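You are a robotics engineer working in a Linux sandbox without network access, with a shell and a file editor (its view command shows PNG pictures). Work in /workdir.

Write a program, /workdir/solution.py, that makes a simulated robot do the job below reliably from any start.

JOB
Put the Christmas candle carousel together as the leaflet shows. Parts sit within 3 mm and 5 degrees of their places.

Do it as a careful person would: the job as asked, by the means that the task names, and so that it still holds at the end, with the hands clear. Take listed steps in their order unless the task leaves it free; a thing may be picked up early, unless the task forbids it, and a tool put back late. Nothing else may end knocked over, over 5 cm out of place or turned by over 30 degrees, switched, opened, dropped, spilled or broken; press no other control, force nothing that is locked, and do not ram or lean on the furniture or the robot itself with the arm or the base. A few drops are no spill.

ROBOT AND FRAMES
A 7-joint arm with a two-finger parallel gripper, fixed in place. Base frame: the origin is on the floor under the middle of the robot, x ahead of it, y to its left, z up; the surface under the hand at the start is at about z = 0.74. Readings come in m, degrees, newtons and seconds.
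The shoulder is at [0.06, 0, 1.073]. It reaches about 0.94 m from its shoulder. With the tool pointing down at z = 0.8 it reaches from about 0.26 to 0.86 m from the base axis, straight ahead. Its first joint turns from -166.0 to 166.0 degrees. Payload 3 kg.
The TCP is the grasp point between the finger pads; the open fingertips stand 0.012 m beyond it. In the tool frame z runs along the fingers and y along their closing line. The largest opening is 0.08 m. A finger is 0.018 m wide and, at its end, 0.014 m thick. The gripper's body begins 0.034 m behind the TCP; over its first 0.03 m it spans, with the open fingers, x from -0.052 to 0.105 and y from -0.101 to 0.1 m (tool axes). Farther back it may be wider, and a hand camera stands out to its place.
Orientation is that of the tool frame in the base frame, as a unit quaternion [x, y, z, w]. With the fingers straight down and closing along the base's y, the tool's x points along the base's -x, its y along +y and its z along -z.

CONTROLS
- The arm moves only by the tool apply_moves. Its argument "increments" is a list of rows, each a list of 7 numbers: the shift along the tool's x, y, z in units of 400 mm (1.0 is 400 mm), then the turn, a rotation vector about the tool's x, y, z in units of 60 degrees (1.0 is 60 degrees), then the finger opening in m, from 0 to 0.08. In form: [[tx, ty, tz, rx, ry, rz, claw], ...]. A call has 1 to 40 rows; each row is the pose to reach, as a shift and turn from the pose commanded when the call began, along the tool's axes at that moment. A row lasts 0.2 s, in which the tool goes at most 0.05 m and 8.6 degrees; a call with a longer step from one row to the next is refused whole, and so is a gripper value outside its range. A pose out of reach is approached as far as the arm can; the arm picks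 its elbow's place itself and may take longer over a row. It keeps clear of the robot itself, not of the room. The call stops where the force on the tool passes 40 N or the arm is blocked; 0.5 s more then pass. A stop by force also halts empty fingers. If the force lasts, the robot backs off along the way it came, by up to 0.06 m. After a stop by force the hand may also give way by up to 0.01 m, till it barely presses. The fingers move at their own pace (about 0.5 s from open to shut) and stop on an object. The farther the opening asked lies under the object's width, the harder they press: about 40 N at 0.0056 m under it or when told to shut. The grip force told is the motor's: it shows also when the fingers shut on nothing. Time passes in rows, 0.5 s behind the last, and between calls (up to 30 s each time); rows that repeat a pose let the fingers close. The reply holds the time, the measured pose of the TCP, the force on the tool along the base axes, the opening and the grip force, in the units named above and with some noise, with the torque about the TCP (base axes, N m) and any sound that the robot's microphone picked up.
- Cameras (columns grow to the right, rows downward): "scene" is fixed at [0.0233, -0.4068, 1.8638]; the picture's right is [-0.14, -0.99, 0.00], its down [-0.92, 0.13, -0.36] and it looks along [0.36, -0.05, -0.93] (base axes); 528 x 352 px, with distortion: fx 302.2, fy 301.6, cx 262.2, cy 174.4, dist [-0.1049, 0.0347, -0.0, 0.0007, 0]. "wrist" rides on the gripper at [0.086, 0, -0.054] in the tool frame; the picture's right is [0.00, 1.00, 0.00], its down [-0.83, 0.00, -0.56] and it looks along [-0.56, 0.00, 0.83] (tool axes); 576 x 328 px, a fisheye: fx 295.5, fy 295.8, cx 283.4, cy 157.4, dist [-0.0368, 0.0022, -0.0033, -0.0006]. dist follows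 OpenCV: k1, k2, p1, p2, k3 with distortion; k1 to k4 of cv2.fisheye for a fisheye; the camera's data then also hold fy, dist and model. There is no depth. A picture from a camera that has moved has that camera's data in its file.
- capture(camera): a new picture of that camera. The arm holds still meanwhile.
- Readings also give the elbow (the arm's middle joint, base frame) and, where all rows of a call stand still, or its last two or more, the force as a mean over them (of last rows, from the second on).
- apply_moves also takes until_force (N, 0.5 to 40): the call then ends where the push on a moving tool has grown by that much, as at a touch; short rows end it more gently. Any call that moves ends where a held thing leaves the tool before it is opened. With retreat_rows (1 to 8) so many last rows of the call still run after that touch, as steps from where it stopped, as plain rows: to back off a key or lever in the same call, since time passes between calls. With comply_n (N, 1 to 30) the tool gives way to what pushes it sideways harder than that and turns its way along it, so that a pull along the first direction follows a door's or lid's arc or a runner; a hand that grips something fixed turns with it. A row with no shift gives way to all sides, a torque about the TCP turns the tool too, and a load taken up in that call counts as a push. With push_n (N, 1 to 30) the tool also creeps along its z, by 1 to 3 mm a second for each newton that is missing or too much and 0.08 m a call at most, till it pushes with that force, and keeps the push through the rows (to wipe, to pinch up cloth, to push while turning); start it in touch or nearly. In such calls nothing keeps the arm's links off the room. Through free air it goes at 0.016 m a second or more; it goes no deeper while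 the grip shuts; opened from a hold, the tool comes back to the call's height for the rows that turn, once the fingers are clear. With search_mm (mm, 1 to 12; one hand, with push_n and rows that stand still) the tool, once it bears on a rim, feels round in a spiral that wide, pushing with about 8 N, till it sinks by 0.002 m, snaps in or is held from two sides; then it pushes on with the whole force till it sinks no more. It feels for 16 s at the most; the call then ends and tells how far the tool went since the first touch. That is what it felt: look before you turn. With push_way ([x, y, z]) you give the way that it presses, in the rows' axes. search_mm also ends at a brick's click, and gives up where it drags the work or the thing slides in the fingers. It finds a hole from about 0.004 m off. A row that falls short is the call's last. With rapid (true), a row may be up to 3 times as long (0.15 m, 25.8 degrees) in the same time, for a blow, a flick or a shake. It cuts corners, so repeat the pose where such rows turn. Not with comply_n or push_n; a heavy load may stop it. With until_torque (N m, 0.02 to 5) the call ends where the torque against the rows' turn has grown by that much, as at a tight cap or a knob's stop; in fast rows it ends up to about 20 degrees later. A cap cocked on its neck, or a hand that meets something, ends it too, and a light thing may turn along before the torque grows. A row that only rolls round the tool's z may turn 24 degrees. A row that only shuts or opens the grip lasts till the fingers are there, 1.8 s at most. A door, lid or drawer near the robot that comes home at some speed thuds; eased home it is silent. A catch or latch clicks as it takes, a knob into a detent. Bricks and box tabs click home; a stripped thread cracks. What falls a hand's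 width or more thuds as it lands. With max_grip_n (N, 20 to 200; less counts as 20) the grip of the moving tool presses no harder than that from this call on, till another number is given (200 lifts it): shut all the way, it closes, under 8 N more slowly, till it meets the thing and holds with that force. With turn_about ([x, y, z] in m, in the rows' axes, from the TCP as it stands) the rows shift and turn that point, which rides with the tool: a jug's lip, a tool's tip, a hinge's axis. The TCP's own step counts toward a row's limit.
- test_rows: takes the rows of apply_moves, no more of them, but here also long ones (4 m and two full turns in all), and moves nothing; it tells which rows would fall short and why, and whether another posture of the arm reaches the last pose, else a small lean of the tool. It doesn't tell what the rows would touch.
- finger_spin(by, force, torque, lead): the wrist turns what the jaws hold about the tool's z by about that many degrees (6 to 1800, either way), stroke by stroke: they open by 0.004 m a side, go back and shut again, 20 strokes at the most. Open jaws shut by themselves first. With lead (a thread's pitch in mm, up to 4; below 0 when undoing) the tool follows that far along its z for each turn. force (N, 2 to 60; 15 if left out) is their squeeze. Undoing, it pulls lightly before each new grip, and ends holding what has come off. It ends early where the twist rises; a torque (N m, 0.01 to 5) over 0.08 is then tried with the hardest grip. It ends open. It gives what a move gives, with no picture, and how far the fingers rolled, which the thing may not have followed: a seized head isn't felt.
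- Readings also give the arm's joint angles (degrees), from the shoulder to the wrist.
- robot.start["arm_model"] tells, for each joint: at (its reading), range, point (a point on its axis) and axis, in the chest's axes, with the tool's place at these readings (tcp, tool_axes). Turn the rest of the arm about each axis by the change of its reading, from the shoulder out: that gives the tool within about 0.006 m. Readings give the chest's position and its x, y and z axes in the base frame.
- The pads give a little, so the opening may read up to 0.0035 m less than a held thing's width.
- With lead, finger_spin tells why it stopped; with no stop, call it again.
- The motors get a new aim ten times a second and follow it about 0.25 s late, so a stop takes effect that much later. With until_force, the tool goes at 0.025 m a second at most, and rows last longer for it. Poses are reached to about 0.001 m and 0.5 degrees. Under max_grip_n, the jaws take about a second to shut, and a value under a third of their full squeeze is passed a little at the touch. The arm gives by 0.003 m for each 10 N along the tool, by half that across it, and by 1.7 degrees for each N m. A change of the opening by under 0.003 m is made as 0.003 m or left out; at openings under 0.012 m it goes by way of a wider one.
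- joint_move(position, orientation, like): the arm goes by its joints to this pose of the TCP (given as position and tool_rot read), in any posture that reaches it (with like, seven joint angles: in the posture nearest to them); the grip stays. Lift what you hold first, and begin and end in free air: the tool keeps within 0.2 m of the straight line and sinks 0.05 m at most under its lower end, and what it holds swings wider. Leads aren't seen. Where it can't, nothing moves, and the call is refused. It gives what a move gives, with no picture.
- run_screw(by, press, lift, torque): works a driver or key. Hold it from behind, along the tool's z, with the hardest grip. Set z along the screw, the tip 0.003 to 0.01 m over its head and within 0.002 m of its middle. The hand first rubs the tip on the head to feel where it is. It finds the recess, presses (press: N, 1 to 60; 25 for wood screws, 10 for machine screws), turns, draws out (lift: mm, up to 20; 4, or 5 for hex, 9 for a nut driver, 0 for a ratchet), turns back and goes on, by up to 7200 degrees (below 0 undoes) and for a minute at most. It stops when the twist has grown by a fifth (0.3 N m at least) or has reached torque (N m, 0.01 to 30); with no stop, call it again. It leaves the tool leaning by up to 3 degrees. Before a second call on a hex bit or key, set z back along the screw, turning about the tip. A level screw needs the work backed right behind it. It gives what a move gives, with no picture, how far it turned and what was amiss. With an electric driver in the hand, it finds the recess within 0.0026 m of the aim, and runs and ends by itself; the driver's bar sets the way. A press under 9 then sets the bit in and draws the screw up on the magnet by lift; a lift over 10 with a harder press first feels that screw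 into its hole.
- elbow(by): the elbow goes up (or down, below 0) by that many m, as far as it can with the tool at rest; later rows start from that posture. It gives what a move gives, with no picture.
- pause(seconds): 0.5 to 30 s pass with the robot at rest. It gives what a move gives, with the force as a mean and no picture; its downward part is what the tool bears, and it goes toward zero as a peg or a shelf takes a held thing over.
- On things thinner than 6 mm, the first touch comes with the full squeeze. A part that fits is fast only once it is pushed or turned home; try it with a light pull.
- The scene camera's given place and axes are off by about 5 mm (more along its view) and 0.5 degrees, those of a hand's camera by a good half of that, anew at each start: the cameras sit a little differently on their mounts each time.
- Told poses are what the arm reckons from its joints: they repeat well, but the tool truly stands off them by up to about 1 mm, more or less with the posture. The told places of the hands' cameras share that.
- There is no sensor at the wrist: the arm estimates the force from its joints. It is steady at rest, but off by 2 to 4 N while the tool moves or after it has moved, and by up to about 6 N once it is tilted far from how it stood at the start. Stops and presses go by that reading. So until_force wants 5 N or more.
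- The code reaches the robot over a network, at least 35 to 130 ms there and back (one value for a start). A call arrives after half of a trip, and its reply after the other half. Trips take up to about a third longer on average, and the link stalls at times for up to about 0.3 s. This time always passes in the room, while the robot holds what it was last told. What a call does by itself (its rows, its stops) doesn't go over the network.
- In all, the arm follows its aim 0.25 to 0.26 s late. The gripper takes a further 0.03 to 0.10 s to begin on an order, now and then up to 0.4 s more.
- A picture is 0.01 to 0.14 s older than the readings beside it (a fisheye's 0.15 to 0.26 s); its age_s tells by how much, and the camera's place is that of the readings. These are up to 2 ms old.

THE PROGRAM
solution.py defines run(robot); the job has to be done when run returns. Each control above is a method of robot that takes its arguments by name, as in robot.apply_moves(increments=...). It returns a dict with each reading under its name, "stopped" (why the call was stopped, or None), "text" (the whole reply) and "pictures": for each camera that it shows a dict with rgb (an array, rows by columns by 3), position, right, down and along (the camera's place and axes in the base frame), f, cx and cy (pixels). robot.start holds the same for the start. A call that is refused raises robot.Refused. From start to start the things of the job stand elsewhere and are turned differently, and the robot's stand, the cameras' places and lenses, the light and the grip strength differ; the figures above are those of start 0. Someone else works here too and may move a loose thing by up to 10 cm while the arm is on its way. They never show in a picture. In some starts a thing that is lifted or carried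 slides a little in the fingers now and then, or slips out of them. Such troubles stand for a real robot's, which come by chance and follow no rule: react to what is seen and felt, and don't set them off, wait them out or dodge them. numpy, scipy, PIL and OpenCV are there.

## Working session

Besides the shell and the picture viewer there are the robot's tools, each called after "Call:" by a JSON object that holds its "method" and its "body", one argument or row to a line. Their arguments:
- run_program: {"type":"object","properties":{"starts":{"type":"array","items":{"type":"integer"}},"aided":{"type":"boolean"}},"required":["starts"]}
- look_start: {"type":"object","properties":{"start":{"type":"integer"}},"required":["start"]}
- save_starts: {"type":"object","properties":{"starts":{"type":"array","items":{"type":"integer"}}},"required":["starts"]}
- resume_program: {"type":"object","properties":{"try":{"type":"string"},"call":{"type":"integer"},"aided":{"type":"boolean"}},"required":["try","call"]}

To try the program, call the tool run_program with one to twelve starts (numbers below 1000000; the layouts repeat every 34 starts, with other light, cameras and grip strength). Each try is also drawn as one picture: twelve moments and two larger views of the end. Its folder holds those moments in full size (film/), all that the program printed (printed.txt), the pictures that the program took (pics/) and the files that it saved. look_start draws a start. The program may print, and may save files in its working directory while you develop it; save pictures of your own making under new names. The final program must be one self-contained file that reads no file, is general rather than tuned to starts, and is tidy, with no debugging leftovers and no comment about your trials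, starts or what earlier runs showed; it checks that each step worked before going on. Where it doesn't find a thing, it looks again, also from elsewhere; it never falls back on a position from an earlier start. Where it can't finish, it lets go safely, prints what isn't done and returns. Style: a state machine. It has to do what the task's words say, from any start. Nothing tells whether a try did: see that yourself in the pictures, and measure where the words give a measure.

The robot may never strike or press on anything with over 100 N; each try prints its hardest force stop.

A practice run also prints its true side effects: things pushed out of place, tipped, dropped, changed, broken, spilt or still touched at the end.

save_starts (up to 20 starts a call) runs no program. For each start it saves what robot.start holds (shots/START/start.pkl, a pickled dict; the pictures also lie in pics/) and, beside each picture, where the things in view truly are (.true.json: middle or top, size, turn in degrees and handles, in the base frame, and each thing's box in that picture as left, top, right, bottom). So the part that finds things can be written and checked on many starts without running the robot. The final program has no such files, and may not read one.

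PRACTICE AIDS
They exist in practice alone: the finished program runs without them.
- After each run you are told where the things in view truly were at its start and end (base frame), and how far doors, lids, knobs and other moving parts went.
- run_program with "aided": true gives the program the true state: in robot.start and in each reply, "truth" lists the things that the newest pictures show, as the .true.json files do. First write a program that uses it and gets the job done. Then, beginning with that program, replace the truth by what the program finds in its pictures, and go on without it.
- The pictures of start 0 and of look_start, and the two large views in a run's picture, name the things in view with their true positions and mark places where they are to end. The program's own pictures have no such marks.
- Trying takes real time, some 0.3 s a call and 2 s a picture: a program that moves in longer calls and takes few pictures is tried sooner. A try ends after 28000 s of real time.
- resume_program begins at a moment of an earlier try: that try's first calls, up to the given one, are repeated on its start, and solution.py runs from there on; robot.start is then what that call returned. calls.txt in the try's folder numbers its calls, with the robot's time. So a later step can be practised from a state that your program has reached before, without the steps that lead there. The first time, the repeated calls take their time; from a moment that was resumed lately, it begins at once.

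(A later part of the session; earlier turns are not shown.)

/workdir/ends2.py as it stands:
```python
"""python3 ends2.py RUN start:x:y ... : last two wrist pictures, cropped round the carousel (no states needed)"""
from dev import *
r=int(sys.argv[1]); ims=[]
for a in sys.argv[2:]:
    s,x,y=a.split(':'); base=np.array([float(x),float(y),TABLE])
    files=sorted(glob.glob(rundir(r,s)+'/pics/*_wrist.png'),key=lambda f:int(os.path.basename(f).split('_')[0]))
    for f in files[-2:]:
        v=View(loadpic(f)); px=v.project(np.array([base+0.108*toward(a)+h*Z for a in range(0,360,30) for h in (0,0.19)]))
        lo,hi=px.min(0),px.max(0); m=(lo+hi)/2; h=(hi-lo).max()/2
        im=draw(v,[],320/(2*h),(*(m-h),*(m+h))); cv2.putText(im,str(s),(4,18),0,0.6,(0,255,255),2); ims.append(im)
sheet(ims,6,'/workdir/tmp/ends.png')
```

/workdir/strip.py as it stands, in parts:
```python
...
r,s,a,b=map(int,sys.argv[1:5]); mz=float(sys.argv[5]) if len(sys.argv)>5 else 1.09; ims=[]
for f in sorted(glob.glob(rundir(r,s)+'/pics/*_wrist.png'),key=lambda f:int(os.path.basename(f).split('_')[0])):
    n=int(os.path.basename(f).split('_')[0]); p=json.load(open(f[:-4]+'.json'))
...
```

Call:
{"method": "run_program", "body": {
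  "starts": [204,205,206,207,208,209,210,211,212,213,229,231]
}}

```text
start 204: the program ran to its end; ended at 1460 s after 796 calls; force stops 0; side effects: none; picture: runs/042_start204/film.png
truly, at the start (base frame, m): carousel base middle [0.402, -0.488, 0.777], turned 25.0 degrees; carousel turntable middle [0.094, -0.784, 0.814], turned -127.0 degrees; snowman figure middle [0.095, -0.615, 0.766], turned 5.0 degrees; carol singer figure middle [0.264, -0.793, 0.769], turned 84.0 degrees; carol singer figure middle [0.202, -0.527, 0.769], turned -59.0 degrees; carousel post middle [0.296, -0.634, 0.805], turned -138.0 degrees; small candle middle [0.259, -0.593, 0.782], turned -138.0 degrees; carousel post middle [0.259, -0.668, 0.805], turned -138.0 degrees; small candle middle [0.222, -0.627, 0.782], turned -138.0 degrees; carousel post middle [0.222, -0.702, 0.805], turned -138.0 degrees; small candle middle [0.184, -0.66, 0.782], turned -138.0 degrees; carousel post middle [0.185, -0.735, 0.805], turned -138.0 degrees; small candle middle [0.147, -0.694, 0.782], turned -138.0 degrees; carousel cross middle [0.541, -0.11, 0.745], turned 21.0 degrees; fan hub middle [0.438, -0.213, 0.751], turned -119.0 degrees; fan vane middle [0.73, -0.041, 0.747], turned -85.0 degrees
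truly, at the end (base frame, m): carousel base middle [0.402, -0.488, 0.777], turned 25.0 degrees; carousel turntable middle [0.402, -0.488, 0.836], turned 159.0 degrees; snowman figure middle [0.373, -0.493, 0.794], turned -2.0 degrees; carol singer figure middle [0.421, -0.511, 0.797], turned -4.0 degrees; carol singer figure middle [0.413, -0.46, 0.797], turned -171.0 degrees; carousel post middle [0.344, -0.467, 0.817], turned 62.0 degrees; small candle middle [0.367, -0.413, 0.794], turned 79.0 degrees; carousel post middle [0.381, -0.547, 0.817], turned -119.0 degrees; small candle middle [0.478, -0.453, 0.794], turned -44.0 degrees; carousel post middle [0.424, -0.43, 0.817], turned -21.0 degrees; small candle middle [0.328, -0.523, 0.794], turned 174.0 degrees; carousel post middle [0.461, -0.51, 0.817], turned -81.0 degrees; small candle middle [0.437, -0.563, 0.794], turned -107.0 degrees; carousel cross middle [0.402, -0.489, 0.868], turned 25.0 degrees; fan hub middle [0.402, -0.488, 0.908], turned -171.0 degrees; fan vane middle [0.443, -0.539, 0.919], turned -51.0 degrees
approach: stopped in row 6: the force on the tool changed by as much as was asked; the commanded pose now lies on the row's line, as far along as the tool got
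approach: the vane is not where it was

start 205: the program ran to its end; ended at 1210 s after 689 calls; force stops 0; side effects: none; picture: runs/042_start205/film.png
truly, at the start (base frame, m): carousel base middle [0.351, 0.281, 0.777], turned -46.0 degrees; carousel turntable middle [0.725, 0.03, 0.814], turned -8.0 degrees; snowman figure middle [0.763, 0.206, 0.766], turned -141.0 degrees; carol singer figure middle [0.536, 0.111, 0.769], turned 160.0 degrees; carol singer figure middle [0.483, 0.131, 0.769], turned 127.0 degrees; carousel post middle [0.605, 0.291, 0.805], turned -50.0 degrees; small candle middle [0.562, 0.254, 0.782], turned -50.0 degrees; carousel post middle [0.637, 0.252, 0.805], turned -50.0 degrees; small candle middle [0.594, 0.216, 0.782], turned -50.0 degrees; carousel post middle [0.669, 0.214, 0.805], turned -50.0 degrees; small candle middle [0.626, 0.178, 0.782], turned -50.0 degrees; carousel post middle [0.702, 0.176, 0.805], turned -50.0 degrees; small candle middle [0.659, 0.14, 0.782], turned -50.0 degrees; carousel cross middle [0.062, 0.609, 0.745], turned -149.0 degrees; fan hub middle [0.242, 0.5, 0.751], turned -40.0 degrees; fan vane middle [0.097, 0.47, 0.747], turned -159.0 degrees
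truly, at the end (base frame, m): carousel base middle [0.372, 0.301, 0.777], turned -45.0 degrees; carousel turntable middle [0.372, 0.301, 0.836], turned -90.0 degrees; snowman figure middle [0.387, 0.327, 0.794], turned -38.0 degrees; carol singer figure middle [0.386, 0.276, 0.797], turned 52.0 degrees; carousel post middle [0.371, 0.239, 0.817], turned -135.0 degrees; small candle middle [0.312, 0.243, 0.794], turned -30.0 degrees; carousel post middle [0.31, 0.302, 0.817], turned 108.0 degrees; small candle middle [0.313, 0.361, 0.794], turned 98.0 degrees; small candle middle [0.431, 0.359, 0.794], turned 8.0 degrees; carousel post middle [0.372, 0.364, 0.817], turned 15.0 degrees; carousel cross middle [0.372, 0.301, 0.868], turned 134.0 degrees; fan hub middle [0.372, 0.301, 0.908], turned -76.0 degrees; fan vane middle [0.434, 0.283, 0.919], turned -16.0 degrees; fan vane middle [0.324, 0.256, 0.919], turned -136.0 degrees; fan vane middle [0.309, 0.319, 0.919], turned 164.0 degrees; fan vane middle [0.387, 0.238, 0.919], turned -76.0 degrees

start 206: the program ran to its end; ended at 1550 s after 837 calls; force stops 0; side effects: none; picture: runs/042_start206/film.png
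truly, at the start (base frame, m): carousel base middle [0.38, 0.381, 0.777], turned -47.0 degrees; carousel turntable middle [0.674, 0.265, 0.814], turned 132.0 degrees; snowman figure middle [0.314, 0.239, 0.766], turned -88.0 degrees; carol singer figure middle [0.489, 0.047, 0.769], turned -159.0 degrees; carol singer figure middle [0.645, 0.119, 0.769], turned 148.0 degrees; carousel post middle [0.496, 0.28, 0.805], turned -35.0 degrees; small candle middle [0.463, 0.235, 0.782], turned -35.0 degrees; carousel post middle [0.537, 0.252, 0.805], turned -35.0 degrees; small candle middle [0.504, 0.206, 0.782], turned -35.0 degrees; carousel post middle [0.577, 0.223, 0.805], turned -35.0 degrees; small candle middle [0.545, 0.177, 0.782], turned -35.0 degrees; carousel post middle [0.618, 0.194, 0.805], turned -35.0 degrees; small candle middle [0.586, 0.148, 0.782], turned -35.0 degrees; carousel cross middle [0.162, 0.452, 0.745], turned 148.0 degrees; fan hub middle [0.383, 0.621, 0.751], turned -97.0 degrees; fan vane middle [0.118, 0.713, 0.758], turned 156.0 degrees
truly, at the end (base frame, m): carousel base middle [0.38, 0.381, 0.777], turned -47.0 degrees; carousel turntable middle [0.38, 0.381, 0.836], turned 28.0 degrees; carol singer figure middle [0.396, 0.407, 0.797], turned -84.0 degrees; carol singer figure middle [0.394, 0.355, 0.797], turned 89.0 degrees; carousel post middle [0.378, 0.319, 0.817], turned -56.0 degrees; small candle middle [0.32, 0.325, 0.794], turned -153.0 degrees; carousel post middle [0.318, 0.384, 0.817], turned 118.0 degrees; small candle middle [0.324, 0.442, 0.794], turned 82.0 degrees; carousel post middle [0.442, 0.379, 0.817], turned -3.0 degrees; small candle middle [0.437, 0.321, 0.794], turned -89.0 degrees; carousel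 post middle [0.383, 0.443, 0.817], turned 21.0 degrees; small candle middle [0.441, 0.437, 0.794], turned 6.0 degrees; carousel cross middle [0.381, 0.382, 0.868], turned 133.0 degrees; fan hub middle [0.38, 0.381, 0.908], turned -122.0 degrees; fan vane middle [0.35, 0.439, 0.919], turned 118.0 degrees; fan vane middle [0.411, 0.324, 0.919], turned -62.0 degrees
carry: stopped in row 4: the held thing left the tool; the commanded pose is now the measured one
recover: the vane has left the fingers
approach: the vane is not where it was

start 207: the program ran to its end; ended at 1362 s after 753 calls; force stops 0; side effects: none; picture: runs/042_start207/film.png
truly, at the start (base frame, m): carousel base middle [0.413, 0.346, 0.777], turned -37.0 degrees; carousel turntable middle [0.312, 0.186, 0.814], turned 53.0 degrees; snowman figure middle [0.517, 0.004, 0.766], turned -9.0 degrees; carol singer figure middle [0.539, 0.113, 0.769], turned 92.0 degrees; carol singer figure middle [0.707, 0.031, 0.769], turned -134.0 degrees; carousel post middle [0.588, 0.287, 0.805], turned -44.0 degrees; small candle middle [0.55, 0.247, 0.782], turned -44.0 degrees; carousel post middle [0.625, 0.252, 0.805], turned -44.0 degrees; small candle middle [0.586, 0.212, 0.782], turned -44.0 degrees; carousel post middle [0.661, 0.218, 0.805], turned -44.0 degrees; small candle middle [0.622, 0.177, 0.782], turned -44.0 degrees; carousel post middle [0.697, 0.183, 0.805], turned -44.0 degrees; small candle middle [0.658, 0.143, 0.782], turned -44.0 degrees; carousel cross middle [0.111, 0.495, 0.745], turned -44.0 degrees; fan hub middle [0.236, 0.419, 0.751], turned -13.0 degrees; fan vane middle [-0.029, 0.584, 0.747], turned 61.0 degrees
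truly, at the end (base frame, m): carousel base middle [0.413, 0.347, 0.777], turned -37.0 degrees; carousel turntable middle [0.413, 0.347, 0.836], turned -97.0 degrees; carol singer figure middle [0.431, 0.37, 0.797], turned -137.0 degrees; carol singer figure middle [0.383, 0.35, 0.797], turned 74.0 degrees; carousel post middle [0.352, 0.338, 0.817], turned -22.0 degrees; small candle middle [0.347, 0.397, 0.794], turned 72.0 degrees; carousel post middle [0.421, 0.285, 0.817], turned -87.0 degrees; small candle middle [0.363, 0.281, 0.794], turned -162.0 degrees; carousel post middle [0.405, 0.408, 0.817], turned 33.0 degrees; carousel post middle [0.475, 0.355, 0.817], turned 4.0 degrees; carousel cross middle [0.414, 0.347, 0.868], turned -127.0 degrees; fan hub middle [0.413, 0.347, 0.908], turned -62.0 degrees; fan vane middle [0.378, 0.292, 0.919], turned -122.0 degrees; fan vane middle [0.478, 0.344, 0.919], turned -2.0 degrees; fan vane middle [0.443, 0.289, 0.919], turned -62.0 degrees; fan vane middle [0.347, 0.349, 0.919], turned 178.0 degrees

start 208: the program ran to its end; ended at 1826 s after 1018 calls; force stops 0; side effects: none; picture: runs/042_start208/film.png
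truly, at the start (base frame, m): carousel base middle [0.53, 0.446, 0.777], turned -137.0 degrees; carousel turntable middle [0.555, 0.211, 0.814], turned -46.0 degrees; snowman figure middle [0.749, 0.098, 0.766], turned -143.0 degrees; carol singer figure middle [0.642, 0.141, 0.769], turned 40.0 degrees; carol singer figure middle [0.815, 0.19, 0.769], turned 25.0 degrees; carousel post middle [0.738, 0.423, 0.805], turned -57.0 degrees; small candle middle [0.692, 0.392, 0.782], turned -57.0 degrees; carousel post middle [0.766, 0.381, 0.805], turned -57.0 degrees; small candle middle [0.719, 0.35, 0.782], turned -57.0 degrees; carousel post middle [0.794, 0.34, 0.805], turned -57.0 degrees; small candle middle [0.747, 0.309, 0.782], turned -57.0 degrees; carousel post middle [0.821, 0.298, 0.805], turned -57.0 degrees; small candle middle [0.775, 0.267, 0.782], turned -57.0 degrees; carousel cross middle [0.195, 0.651, 0.745], turned -49.0 degrees; fan hub middle [0.335, 0.551, 0.751], turned -169.0 degrees; fan vane middle [0.222, 0.47, 0.747], turned -70.0 degrees
truly, at the end (base frame, m): carousel base middle [0.53, 0.446, 0.777], turned -137.0 degrees; carousel turntable middle [0.53, 0.445, 0.836], turned -153.0 degrees; carol singer figure middle [0.514, 0.42, 0.797], turned -88.0 degrees; carousel post middle [0.592, 0.444, 0.817], turned -152.0 degrees; small candle middle [0.474, 0.506, 0.794], turned 88.0 degrees; carousel post middle [0.532, 0.508, 0.817], turned -151.0 degrees; small candle middle [0.47, 0.389, 0.794], turned 178.0 degrees; carousel post middle [0.528, 0.383, 0.817], turned 82.0 degrees; carousel post middle [0.468, 0.448, 0.817], turned -91.0 degrees; small candle middle [0.587, 0.385, 0.794], turned 51.0 degrees; carousel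 cross middle [0.53, 0.446, 0.868], turned -137.0 degrees; fan hub middle [0.53, 0.446, 0.909], turned 178.0 degrees; fan vane middle [0.5, 0.504, 0.919], turned 118.0 degrees; fan vane middle [0.561, 0.388, 0.921], turned -62.0 degrees; fan vane middle [0.466, 0.449, 0.922], turned 178.0 degrees; fan vane middle [0.565, 0.501, 0.917], turned 58.0 degrees
pick: the fingers missed the vane
pick: the fingers missed the vane
pick: the fingers missed the vane
pick: the fingers missed the vane
pick: the fingers missed the vane
pick: the fingers missed the vane
pick: the fingers missed the vane
pick: the fingers missed the vane
pick: the fingers missed the vane
Not done: 1 x vane on the hub

start 209: the program ran to its end; ended at 1322 s after 723 calls; force stops 0; side effects: none; picture: runs/042_start209/film.png
truly, at the start (base frame, m): carousel base middle [0.445, 0.31, 0.777], turned -43.0 degrees; carousel turntable middle [0.529, 0.027, 0.814], turned 70.0 degrees; snowman figure middle [0.601, -0.066, 0.766], turned 117.0 degrees; carol singer figure middle [0.821, 0.091, 0.769], turned -168.0 degrees; carol singer figure middle [0.668, 0.018, 0.769], turned 162.0 degrees; carousel post middle [0.663, 0.261, 0.805], turned -41.0 degrees; small candle middle [0.627, 0.219, 0.782], turned -41.0 degrees; carousel post middle [0.701, 0.229, 0.805], turned -41.0 degrees; small candle middle [0.664, 0.186, 0.782], turned -41.0 degrees; carousel post middle [0.739, 0.196, 0.805], turned -41.0 degrees; small candle middle [0.702, 0.153, 0.782], turned -41.0 degrees; carousel post middle [0.777, 0.163, 0.805], turned -41.0 degrees; small candle middle [0.74, 0.121, 0.782], turned -41.0 degrees; carousel cross middle [0.161, 0.471, 0.745], turned 141.0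 degrees; fan hub middle [0.538, 0.442, 0.751], turned -83.0 degrees; fan vane middle [0.1, 0.6, 0.749], turned 70.0 degrees
truly, at the end (base frame, m): carousel base middle [0.446, 0.311, 0.777], turned -43.0 degrees; carousel turntable middle [0.445, 0.31, 0.836], turned 34.0 degrees; snowman figure middle [0.462, 0.286, 0.794], turned 96.0 degrees; carol singer figure middle [0.459, 0.337, 0.797], turned -15.0 degrees; carol singer figure middle [0.415, 0.308, 0.797], turned 53.0 degrees; carousel post middle [0.383, 0.308, 0.817], turned 155.0 degrees; small candle middle [0.389, 0.25, 0.794], turned -7.0 degrees; carousel post middle [0.448, 0.248, 0.817], turned -93.0 degrees; small candle middle [0.385, 0.367, 0.794], turned 94.0 degrees; carousel post middle [0.443, 0.373, 0.817], turned 85.0 degrees; carousel post middle [0.508, 0.313, 0.817], turned 4.0 degrees; small candle middle [0.506, 0.254, 0.794], turned -88.0 degrees; carousel cross middle [0.446, 0.31, 0.868], turned 47.0 degrees; fan hub middle [0.445, 0.311, 0.908], turned -72.0 degrees; fan vane middle [0.425, 0.373, 0.919], turned 108.0 degrees; fan vane middle [0.489, 0.359, 0.919], turned 48.0 degrees
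approach: the vane is not where it was

start 210: the program ran to its end; ended at 1218 s after 701 calls; force stops 0; side effects: none; picture: runs/042_start210/film.png
truly, at the start (base frame, m): carousel base middle [0.537, 0.307, 0.777], turned 134.0 degrees; carousel turntable middle [0.374, 0.214, 0.814], turned -133.0 degrees; snowman figure middle [0.617, 0.039, 0.766], turned -30.0 degrees; carol singer figure middle [0.593, 0.119, 0.769], turned 34.0 degrees; carol singer figure middle [0.901, 0.061, 0.769], turned 60.0 degrees; carousel post middle [0.755, 0.242, 0.805], turned -43.0 degrees; small candle middle [0.716, 0.201, 0.782], turned -43.0 degrees; carousel post middle [0.791, 0.207, 0.805], turned -43.0 degrees; small candle middle [0.753, 0.166, 0.782], turned -43.0 degrees; carousel post middle [0.828, 0.173, 0.805], turned -43.0 degrees; small candle middle [0.789, 0.132, 0.782], turned -43.0 degrees; carousel post middle [0.864, 0.139, 0.805], turned -43.0 degrees; small candle middle [0.826, 0.098, 0.782], turned -43.0 degrees; carousel cross middle [0.249, 0.474, 0.745], turned 137.0 degrees; fan hub middle [0.278, 0.305, 0.751], turned -162.0 degrees; fan vane middle [0.112, 0.535, 0.747], turned 85.0 degrees
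truly, at the end (base frame, m): carousel base middle [0.537, 0.308, 0.777], turned 134.0 degrees; carousel turntable middle [0.537, 0.308, 0.836], turned 119.0 degrees; snowman figure middle [0.536, 0.277, 0.794], turned -136.0 degrees; carol singer figure middle [0.512, 0.323, 0.797], turned 177.0 degrees; carol singer figure middle [0.564, 0.322, 0.797], turned -149.0 degrees; carousel post middle [0.599, 0.307, 0.817], turned -33.0 degrees; small candle middle [0.478, 0.25, 0.794], turned 179.0 degrees; carousel post middle [0.537, 0.246, 0.817], turned -106.0 degrees; small candle middle [0.595, 0.248, 0.794], turned -75.0 degrees; carousel post middle [0.538, 0.37, 0.817], turned 17.0 degrees; small candle middle [0.48, 0.367, 0.794], turned -101.0 degrees; carousel post middle [0.475, 0.309, 0.817], turned -70.0 degrees; small candle middle [0.596, 0.365, 0.794], turned -168.0 degrees; carousel cross middle [0.538, 0.308, 0.868], turned 134.0 degrees; fan hub middle [0.537, 0.308, 0.908], turned 163.0 degrees; fan vane middle [0.552, 0.244, 0.919], turned -77.0 degrees

start 211: the program ran to its end; ended at 1413 s after 770 calls; force stops 0; side effects: none; picture: runs/042_start211/film.png
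truly, at the start (base frame, m): carousel base middle [0.605, 0.376, 0.777], turned -39.0 degrees; carousel turntable middle [0.527, 0.179, 0.814], turned -30.0 degrees; snowman figure middle [0.876, 0.014, 0.766], turned -147.0 degrees; carol singer figure middle [0.716, 0.072, 0.769], turned 87.0 degrees; carol singer figure middle [0.866, 0.266, 0.769], turned 54.0 degrees; carousel post middle [0.745, 0.262, 0.805], turned -53.0 degrees; small candle middle [0.701, 0.228, 0.782], turned -53.0 degrees; carousel post middle [0.775, 0.222, 0.805], turned -53.0 degrees; small candle middle [0.731, 0.188, 0.782], turned -53.0 degrees; carousel post middle [0.806, 0.182, 0.805], turned -53.0 degrees; small candle middle [0.761, 0.148, 0.782], turned -53.0 degrees; carousel post middle [0.836, 0.142, 0.805], turned -53.0 degrees; small candle middle [0.791, 0.108, 0.782], turned -53.0 degrees; carousel cross middle [0.257, 0.529, 0.745], turned 37.0 degrees; fan hub middle [0.414, 0.452, 0.751], turned -46.0 degrees; fan vane middle [0.331, 0.727, 0.762], turned 45.0 degrees
truly, at the end (base frame, m): carousel base middle [0.605, 0.376, 0.777], turned -39.0 degrees; carousel turntable middle [0.605, 0.376, 0.836], turned 67.0 degrees; carol singer figure middle [0.601, 0.405, 0.797], turned -107.0 degrees; carousel post middle [0.543, 0.369, 0.817], turned 143.0 degrees; small candle middle [0.554, 0.311, 0.794], turned -169.0 degrees; carousel post middle [0.612, 0.314, 0.817], turned -93.0 degrees; small candle middle [0.54, 0.428, 0.794], turned 97.0 degrees; carousel post middle [0.598, 0.438, 0.817], turned 22.0 degrees; carousel post middle [0.667, 0.383, 0.817], turned -5.0 degrees; carousel cross middle [0.606, 0.375, 0.868], turned -39.0 degrees; fan hub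 middle [0.605, 0.376, 0.908], turned -68.0 degrees; fan vane middle [0.645, 0.427, 0.919], turned 52.0 degrees; fan vane middle [0.565, 0.324, 0.919], turned -128.0 degrees; fan vane middle [0.63, 0.316, 0.919], turned -68.0 degrees; fan vane middle [0.67, 0.367, 0.919], turned -8.0 degrees; fan vane middle [0.541, 0.385, 0.919], turned 172.0 degrees
align: the candle is slipping out
carry: it found no way there; nothing moved

start 212: the program ran to its end; ended at 1200 s after 693 calls; force stops 0; side effects: none; picture: runs/042_start212/film.png
truly, at the start (base frame, m): carousel base middle [0.49, -0.019, 0.777], turned -97.0 degrees; carousel turntable middle [0.407, -0.24, 0.814], turned 89.0 degrees; snowman figure middle [0.571, -0.401, 0.766], turned 154.0 degrees; carol singer figure middle [0.398, -0.346, 0.769], turned 43.0 degrees; carol singer figure middle [0.425, -0.48, 0.769], turned 11.0 degrees; carousel post middle [0.638, -0.188, 0.805], turned -97.0 degrees; small candle middle [0.583, -0.181, 0.782], turned -97.0 degrees; carousel post middle [0.632, -0.238, 0.805], turned -97.0 degrees; small candle middle [0.576, -0.231, 0.782], turned -97.0 degrees; carousel post middle [0.626, -0.288, 0.805], turned -97.0 degrees; small candle middle [0.57, -0.281, 0.782], turned -97.0 degrees; carousel post middle [0.619, -0.337, 0.805], turned -97.0 degrees; small candle middle [0.564, -0.33, 0.782], turned -97.0 degrees; carousel cross middle [0.357, 0.355, 0.745], turned -92.0 degrees; fan hub middle [0.321, -0.1, 0.751], turned 47.0 degrees; fan vane middle [0.603, 0.485, 0.747], turned -162.0 degrees
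truly, at the end (base frame, m): carousel base middle [0.49, -0.019, 0.777], turned -97.0 degrees; carousel turntable middle [0.49, -0.019, 0.836], turned -8.0 degrees; snowman figure middle [0.518, -0.007, 0.794], turned -127.0 degrees; carol singer figure middle [0.486, -0.048, 0.797], turned -8.0 degrees; carol singer figure middle [0.466, 0.0, 0.797], turned -157.0 degrees; carousel post middle [0.442, -0.057, 0.817], turned -76.0 degrees; small candle middle [0.408, -0.009, 0.794], turned -28.0 degrees; carousel post middle [0.452, 0.03, 0.817], turned 122.0 degrees; small candle middle [0.501, 0.064, 0.794], turned 50.0 degrees; carousel post middle [0.529, -0.067, 0.817], turned -53.0 degrees; small candle middle [0.572, -0.029, 0.794], turned -27.0 degrees; carousel post middle [0.539, 0.02, 0.817], turned -30.0 degrees; small candle middle [0.48, -0.1, 0.794], turned -123.0 degrees; carousel cross middle [0.49, -0.019, 0.868], turned -97.0 degrees; fan hub middle [0.49, -0.019, 0.908], turned 128.0 degrees; fan vane middle [0.515, 0.042, 0.919], turned 68.0 degrees
align: the candle is slipping out

start 213: the program ran to its end; ended at 1536 s after 846 calls; force stops 0; side effects: none; picture: runs/042_start213/film.png
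truly, at the start (base frame, m): carousel base middle [0.324, -0.463, 0.777], turned -54.0 degrees; carousel turntable middle [0.117, -0.346, 0.814], turned 64.0 degrees; snowman figure middle [0.041, -0.51, 0.766], turned -23.0 degrees; carol singer figure middle [0.224, -0.631, 0.769], turned 177.0 degrees; carol singer figure middle [0.185, -0.676, 0.769], turned 169.0 degrees; carousel post middle [0.164, -0.585, 0.805], turned -142.0 degrees; small candle middle [0.129, -0.541, 0.782], turned -142.0 degrees; carousel post middle [0.124, -0.616, 0.805], turned -142.0 degrees; small candle middle [0.09, -0.572, 0.782], turned -142.0 degrees; carousel post middle [0.085, -0.646, 0.805], turned -142.0 degrees; small candle middle [0.05, -0.602, 0.782], turned -142.0 degrees; carousel post middle [0.045, -0.677, 0.805], turned -142.0 degrees; small candle middle [0.011, -0.633, 0.782], turned -142.0 degrees; carousel cross middle [0.413, -0.056, 0.745], turned 43.0 degrees; fan hub middle [0.332, -0.125, 0.751], turned -29.0 degrees; fan vane middle [0.573, 0.01, 0.747], turned 106.0 degrees
truly, at the end (base frame, m): carousel base middle [0.324, -0.463, 0.777], turned -54.0 degrees; carousel turntable middle [0.324, -0.463, 0.836], turned -84.0 degrees; snowman figure middle [0.295, -0.466, 0.794], turned -9.0 degrees; carol singer figure middle [0.342, -0.487, 0.797], turned 99.0 degrees; carousel post middle [0.263, -0.454, 0.817], turned 142.0 degrees; small candle middle [0.276, -0.396, 0.794], turned 74.0 degrees; carousel post middle [0.334, -0.401, 0.817], turned 26.0 degrees; small candle middle [0.258, -0.512, 0.794], turned -150.0 degrees; carousel post middle [0.386, -0.472, 0.817], turned -10.0 degrees; small candle middle [0.391, -0.414, 0.794],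 turned -9.0 degrees; small candle middle [0.373, -0.529, 0.794], turned -82.0 degrees; carousel cross middle [0.325, -0.463, 0.868], turned -54.0 degrees; fan hub middle [0.324, -0.463, 0.908], turned -55.0 degrees; fan vane middle [0.296, -0.522, 0.919], turned -115.0 degrees; fan vane middle [0.361, -0.516, 0.919], turned -55.0 degrees; fan vane middle [0.287, -0.41, 0.919], turned 125.0 degrees
pick: stopped in row 5: the held thing left the tool; the commanded pose is now the measured one
recover: the candle has left the fingers
approach: the candle is not where it was

start 229: the program ran to its end; ended at 1404 s after 779 calls; force stops 0; side effects: none; picture: runs/042_start229/film.png
truly, at the start (base frame, m): carousel base middle [0.713, 0.403, 0.777], turned 39.0 degrees; carousel turntable middle [0.635, 0.084, 0.814], turned -136.0 degrees; snowman figure middle [0.766, -0.046, 0.766], turned 138.0 degrees; carol singer figure middle [0.704, 0.023, 0.769], turned -91.0 degrees; carol singer figure middle [0.903, -0.016, 0.769], turned -78.0 degrees; carousel post middle [0.746, 0.194, 0.805], turned -42.0 degrees; small candle middle [0.709, 0.153, 0.782], turned -42.0 degrees; carousel post middle [0.784, 0.161, 0.805], turned -42.0 degrees; small candle middle [0.746, 0.119, 0.782], turned -42.0 degrees; carousel post middle [0.821, 0.127, 0.805], turned -42.0 degrees; small candle middle [0.783, 0.086, 0.782], turned -42.0 degrees; carousel post middle [0.858, 0.094, 0.805], turned -42.0 degrees; small candle middle [0.82, 0.052, 0.782], turned -42.0 degrees; carousel cross middle [0.303, 0.494, 0.745], turned 25.0 degrees; fan hub middle [0.557, 0.226, 0.751], turned 123.0 degrees; fan vane middle [0.404, 0.816, 0.747], turned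 -135.0 degrees
truly, at the end (base frame, m): carousel base middle [0.657, 0.37, 0.777], turned 40.0 degrees; carousel turntable middle [0.657, 0.369, 0.836], turned 174.0 degrees; snowman figure middle [0.629, 0.357, 0.794], turned 44.0 degrees; carol singer figure middle [0.681, 0.352, 0.797], turned 16.0 degrees; carousel post middle [0.651, 0.308, 0.817], turned -120.0 degrees; small candle middle [0.721, 0.423, 0.794], turned 160.0 degrees; carousel post middle [0.662, 0.432, 0.817], turned 20.0 degrees; small candle middle [0.593, 0.317, 0.794], turned 179.0 degrees; carousel post middle [0.718, 0.364, 0.817], turned -18.0 degrees; small candle middle [0.603, 0.433, 0.794], turned 102.0 degrees; carousel post middle [0.595, 0.376, 0.817], turned -78.0 degrees; small candle middle [0.709, 0.306, 0.794], turned 99.0 degrees; carousel cross middle [0.657, 0.369, 0.868], turned -50.0 degrees; fan hub middle [0.657, 0.369, 0.908], turned 98.0 degrees; fan vane middle [0.648, 0.434, 0.919], turned 98.0 degrees; fan vane middle [0.708, 0.409, 0.919], turned 38.0 degrees
align: the snowman is slipping out

start 231: the program ran to its end; ended at 1321 s after 726 calls; force stops 0; side effects: none; picture: runs/042_start231/film.png
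truly, at the start (base frame, m): carousel base middle [0.419, 0.332, 0.777], turned -48.0 degrees; carousel turntable middle [0.473, 0.119, 0.814], turned -105.0 degrees; snowman figure middle [0.419, 0.04, 0.766], turned -139.0 degrees; carol singer figure middle [0.7, 0.284, 0.769], turned -93.0 degrees; carol singer figure middle [0.598, -0.094, 0.769], turned 80.0 degrees; carousel post middle [0.62, 0.245, 0.805], turned -55.0 degrees; small candle middle [0.574, 0.213, 0.782], turned -55.0 degrees; carousel post middle [0.648, 0.205, 0.805], turned -55.0 degrees; small candle middle [0.603, 0.172, 0.782], turned -55.0 degrees; carousel post middle [0.677, 0.164, 0.805], turned -55.0 degrees; small candle middle [0.631, 0.131, 0.782], turned -55.0 degrees; carousel post middle [0.706, 0.123, 0.805], turned -55.0 degrees; small candle middle [0.66, 0.091, 0.782], turned -55.0 degrees; carousel cross middle [0.026, 0.552, 0.745], turned 144.0 degrees; fan hub middle [0.523, 0.474, 0.751], turned 51.0 degrees; fan vane middle [0.198, 0.799, 0.747], turned 19.0 degrees
truly, at the end (base frame, m): carousel base middle [0.419, 0.332, 0.777], turned -48.0 degrees; carousel turntable middle [0.419, 0.332, 0.836], turned 148.0 degrees; snowman figure middle [0.389, 0.333, 0.794], turned 51.0 degrees; carol singer figure middle [0.434, 0.358, 0.797], turned -138.0 degrees; carol singer figure middle [0.433, 0.306, 0.797], turned 33.0 degrees; carousel post middle [0.416, 0.271, 0.817], turned -138.0 degrees; small candle middle [0.357, 0.277, 0.794], turned 159.0 degrees; carousel post middle [0.481, 0.329, 0.817], turned -2.0 degrees; small candle middle [0.363, 0.395, 0.794], turned 80.0 degrees; carousel post middle [0.357, 0.336, 0.817], turned 172.0 degrees; small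 candle middle [0.48, 0.388, 0.794], turned 1.0 degrees; carousel post middle [0.422, 0.395, 0.817], turned 20.0 degrees; carousel cross middle [0.42, 0.332, 0.868], turned 42.0 degrees; fan hub middle [0.419, 0.332, 0.908], turned -15.0 degrees; fan vane middle [0.436, 0.269, 0.919], turned -75.0 degrees; fan vane middle [0.402, 0.395, 0.919], turned 105.0 degrees
```

```bash
cd /workdir && python3 ends2.py 42 204:0.402:-0.488 205:0.372:0.301 206:0.38:0.381 207:0.413:0.347 208:0.53:0.446 209:0.446:0.311 210:0.537:0.308 211:0.605:0.376 212:0.49:-0.019 213:0.324:-0.463 229:0.657:0.37 231:0.419:0.332; cat strip.py; ls runs/042_start208/pics | grep png | sed 's/_wrist.png//' | sort -n | tail -1
```

```text
"""python3 strip.py RUN START from to [maxz] : low wrist pictures between two picture numbers"""
from dev import *
r,s,a,b=map(int,sys.argv[1:5]); mz=float(sys.argv[5]) if len(sys.argv)>5 else 1.09; ims=[]
for f in sorted(glob.glob(rundir(r,s)+'/pics/*_wrist.png'),key=lambda f:int(os.path.basename(f).split('_')[0])):
    n=int(os.path.basename(f).split('_')[0]); p=json.load(open(f[:-4]+'.json'))
    if a<=n<=b and p['position'][2]<mz:
        im=cv2.imread(f)[:,88:488].copy(); im=cv2.resize(im,None,fx=.8,fy=.8,interpolation=cv2.INTER_AREA); cv2.putText(im,str(n),(4,18),0,0.6,(0,255,255),2); ims.append(im)
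print(len(ims)); sheet(ims[-20:],5)
1078
```

View /workdir/tmp/ends.png

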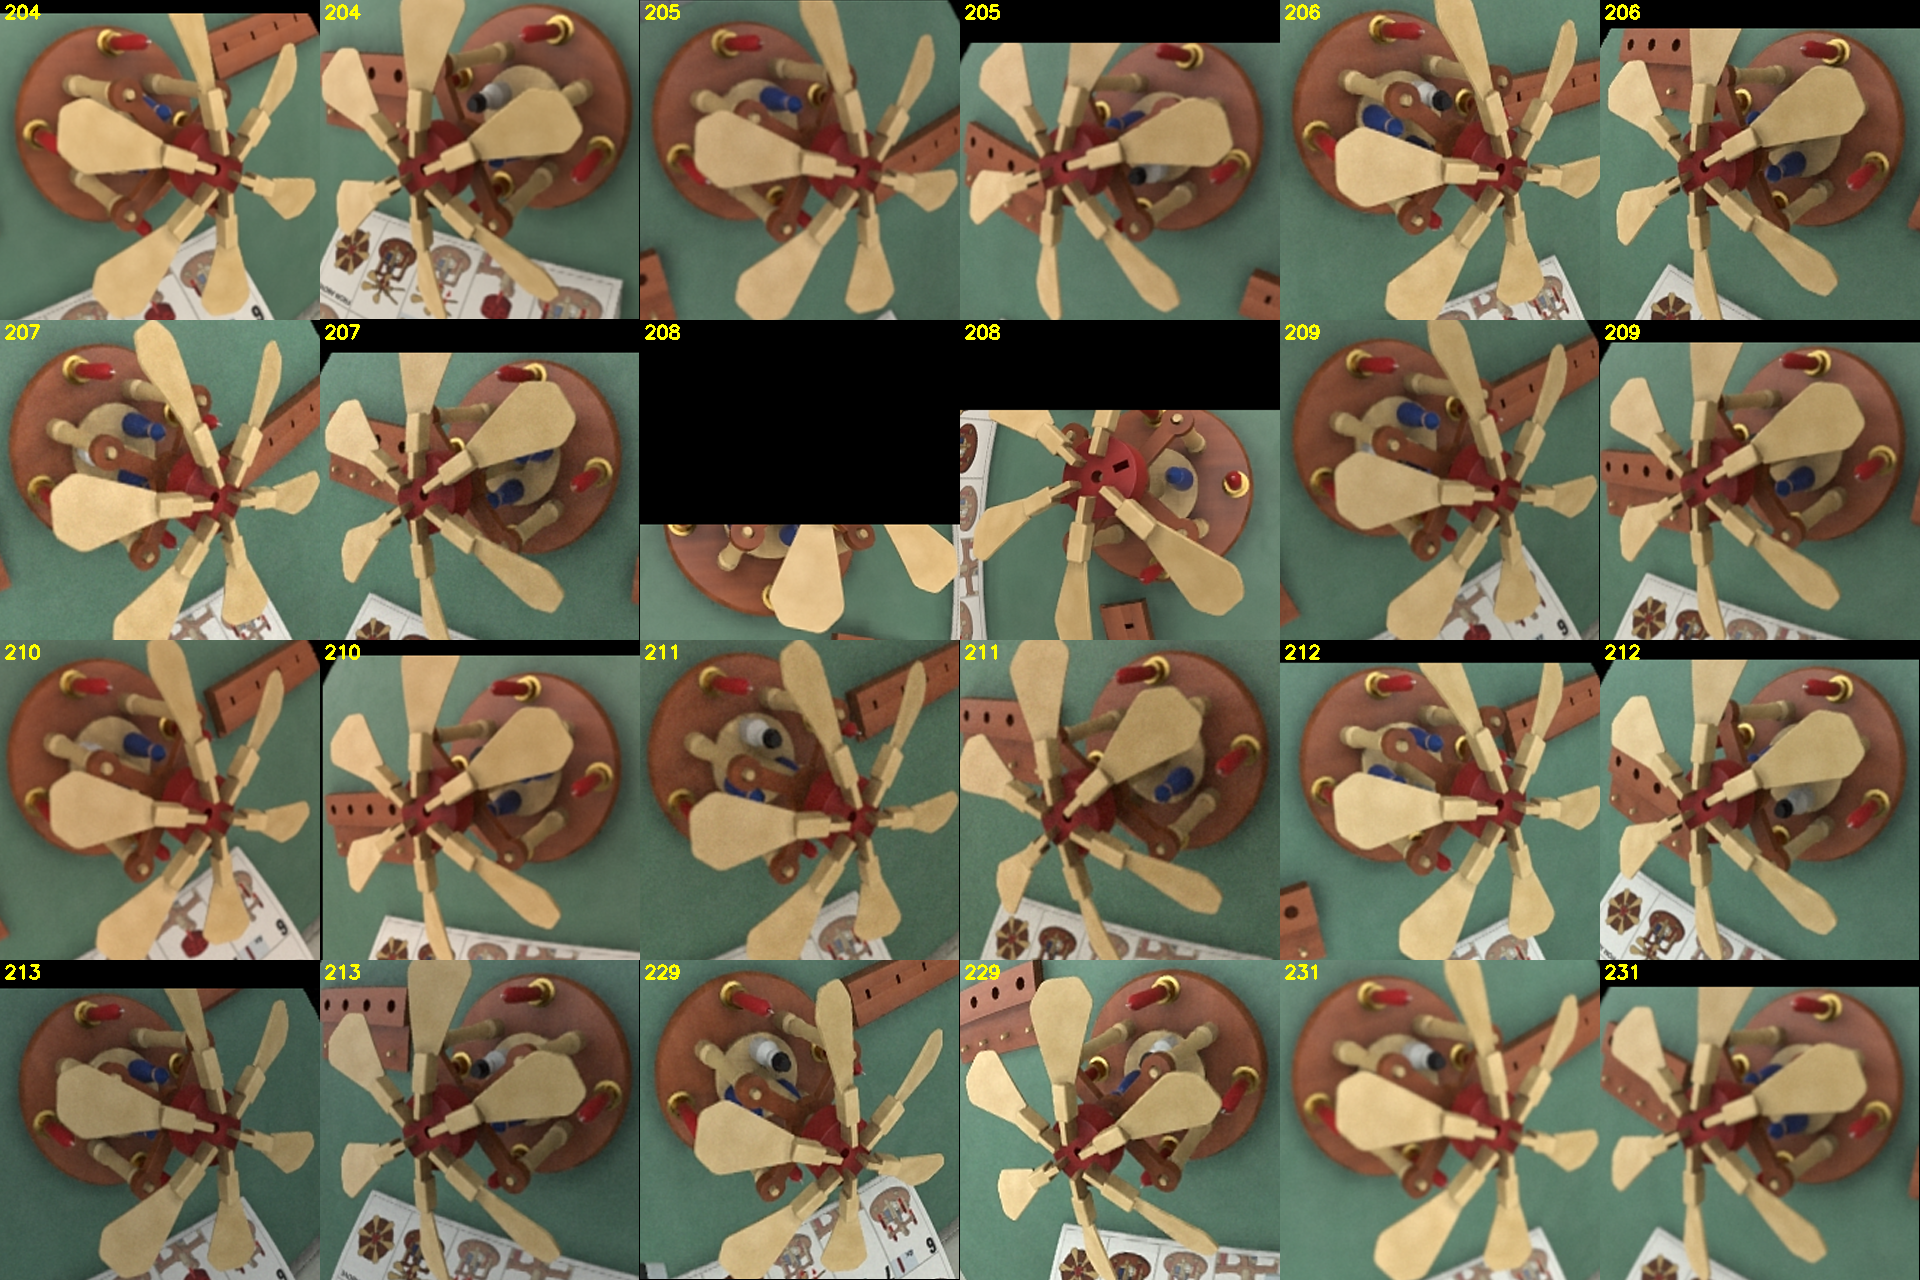

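```bash
cd /workdir && python3 strip.py 42 208 700 960 0.97
```

```text
23
```

View /workdir/tmp/a.png

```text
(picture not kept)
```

```bash
cd /workdir && sed -n 1,29p src/f_find.py; sed -n 45,85p src/f_find.py; grep -n "def find" -A50 src/f_find.py; grep -n "def inset" -A8 src/*.py
```

```text
# ---------------------------------------------------------------- finding things

LEVEL, TUMBLED = (5, 5, 0.6, 0.1, 0.1, 8), (4, 4, 4, 10, 10, 8)
# The least agreement for a thing to count as seen: in plain view, with parts on it, in the shade of others.
FOUND, LADEN, SHADED = 0.45, 0.33, 0.22
COUNTS = {name: 1 for name in SHAPES} | {"post": 4, "candle": 4, "singer": 2, "vane": 6}
PERIODS = {"leaflet": 360, "base": 90, "vane rack": 360, "post rack": 360, "turntable": 120, "hub": 60, "cross": 90, "vane": 360}

# Roll and pitch in degrees, and mm above the table, of the ways in which things are laid out, and in which they lie after a fall.
RESTS = {name: [(0, 0, 0)] for name in SHAPES} | {
    "post": [(0, 0, 6), (0, 0, 0)],
    "candle": [(0, 0, 6), (0, 0, 0)],
    "vane": [(-38, 9, 0), (0, 4, 9), (89, -11, 0), (-89, -11, 0), (172, 0, 0), (-25, -5, 8)],
}
FALLS = {
    "turntable": [(0, 106, 0), (0, 0, 22)],
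    "hub": [(0, 90, 0), (180, 0, 0)],
    "post": [(0, 90.6, 0), (0, 90.6, 18), (0, 0, 18)],
    "candle": [(0, 90, 0), (0, 90, 18), (0, 0, 18)],
    "singer": [(0, 96.6, 0), (0, 96.6, 18), (0, 0, 18), (0, 0, 28)],
    "snowman": [(0, 96.8, 0), (0, 96.8, 18), (0, 0, 18), (0, 0, 28)],
}


def resting(shape, roll, pitch, height):
    axes = turn(Y, pitch) @ turn(X, roll)
    return pose((0, 0, TABLE + height * MM - (shape.points @ axes[2]).min()), axes)


def choose_side(views, vane, others):
    """A vane's sides look alike. Lying flat it stands on its tab if there is room; on its edge it shows the tab."""
    sides = sorted((vane.pose, vane.pose @ BLADE @ UPENDED @ inverse(BLADE)), key=lambda frame: -frame[2, 2])
    if sides[0][2, 2] > 0.5:
        vane.pose = sides[0] if place(sides[0], vane.shape.points)[:, 2].min() > TABLE - 7 * MM else sides[1]
    else:
        rest = [other for other in others if other is not vane]
        vane.pose = max(sides, key=lambda frame: agreement(views, Body(vane.name, vane.shape, frame), rest))


def choose_end(views, candle, others):
    """A lying candle's ends look alike from afar; turns it end for end where that fits better."""
    rest = [other for other in others if other is not candle]
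    turned = Body(candle.name, candle.shape, candle.pose @ shifted(UPENDED, 2 * candle.shape.centre), candle.slack)
    if refit(views, turned, rest, tries=3) > agreement(views, candle, rest) + 0.03:
        candle.pose = turned.pose


def spread_out(points, count):
    """Indices of some points that lie far apart, beginning with the first."""
    chosen, gaps = [0], np.full(len(points), np.inf)
    while len(chosen) < min(count, len(points)):
        gaps = np.minimum(gaps, np.linalg.norm(points - points[chosen[-1]], axis=1))
        chosen.append(gaps.argmax())
    return chosen


@functools.cache
def probes(shape):
    """Points inside a shape with their colours, and points just outside it."""
    if shape is SHAPES["leaflet"]:
        rim = [(0, 0), (0, -1), (0, 1)] + [(0, y) for y in np.linspace(-0.9, 0.9, 12)]
        rim += itertools.product(np.linspace(0.02, 0.1, 6), (-1, 1))
        inner, outer = (np.array([(up + gap) * turn(Y, -60)[:, 0] + y * (0.211 - gap) * Y for up, y in rim])
                        for gap in (0.008, -0.012))
        return inner, np.full(len(rim), WHITE), outer
    margin = 4 * MM + shape.radius / 40
    points = np.random.default_rng(0).uniform(shape.low - 2 * margin, shape.high + 2 * margin, (60000, 3))
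    gaps, colours = shape.distance(points)
    inner = np.flatnonzero((gaps < -0.15 * margin) & (colours < HOLE))
    inner = inner[shape.cast(100 * Z, unit(points[inner] - 100 * Z))[1] != HOLE]
205:    def find(self, name, count, rests):
206-        """Up to `count` things of one kind that are not known yet."""
207-        shape = SHAPES[name]
208-        guesses = [self._guesses(shape, resting(shape, *rest), 360 if any(rest[:2]) else PERIODS.get(name, 0)) for rest in rests]
209-        poses, ways = np.concatenate(guesses), np.repeat(range(len(rests)), [len(guess) for guess in guesses])
210-        centres = poses[:, :3, :3] @ shape.centre + poses[:, :3, 3]
211-        scores = np.concatenate([self._score(shape, part) for part in np.array_split(poses, 1 + len(poses) // 2000)])
212-        found, misses = [], 0
213-        while len(found) < count and misses < 4 and scores.max(initial=0) > 0.8:
214-            gaps, top = np.linalg.norm(centres - centres[scores.argmax()], axis=1), scores.max()
215-            rivals = np.flatnonzero((gaps < 0.02) & (scores > top - 0.3))
216-            rivals = rivals[np.argsort(-scores[rivals])]
217-            quality, best = FOUND, None
218-            for index in rivals[np.sort(np.unique(ways[rivals], return_index=True)[1])]:
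219-                result, body = self._try(name, poses[index])
220-                twin = any(other.name == name and np.linalg.norm(other.centre - body.centre) < 0.01 for other in self.known)
221-                if result > quality and not twin:
222-                    quality, best = result, body
223-                if quality > 0.8:
224-                    break
225-            scores[gaps < 0.012] = 0
226-            if best is None:
227-                log('   miss', name, body.centre, top)
228-                misses += 1
229-            else:
230-                found.append(best)
231-                self.explain(best)
232-                stale = (gaps < 2 * shape.radius) & (scores > 0.8)
233-                scores[stale] = self._score(shape, poses[stale])
234-        return found
235-
236-
src/f_find.py:105:def inset(corners, points):
src/f_find.py-106-    """How far points lie within a rectangle, seen from above."""
src/f_find.py-107-    inward = unit(np.roll(corners, -1, 0) - corners)
src/f_find.py-108-    return (np.asarray(points)[..., :2] @ inward.T - np.sum(corners * inward, 1)).min(-1)
src/f_find.py-109-
src/f_find.py-110-
src/f_find.py-111-class Search:
src/f_find.py-112-    """Finds things in a set of views by the colours that the things already known leave unexplained."""
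src/f_find.py-113-
```

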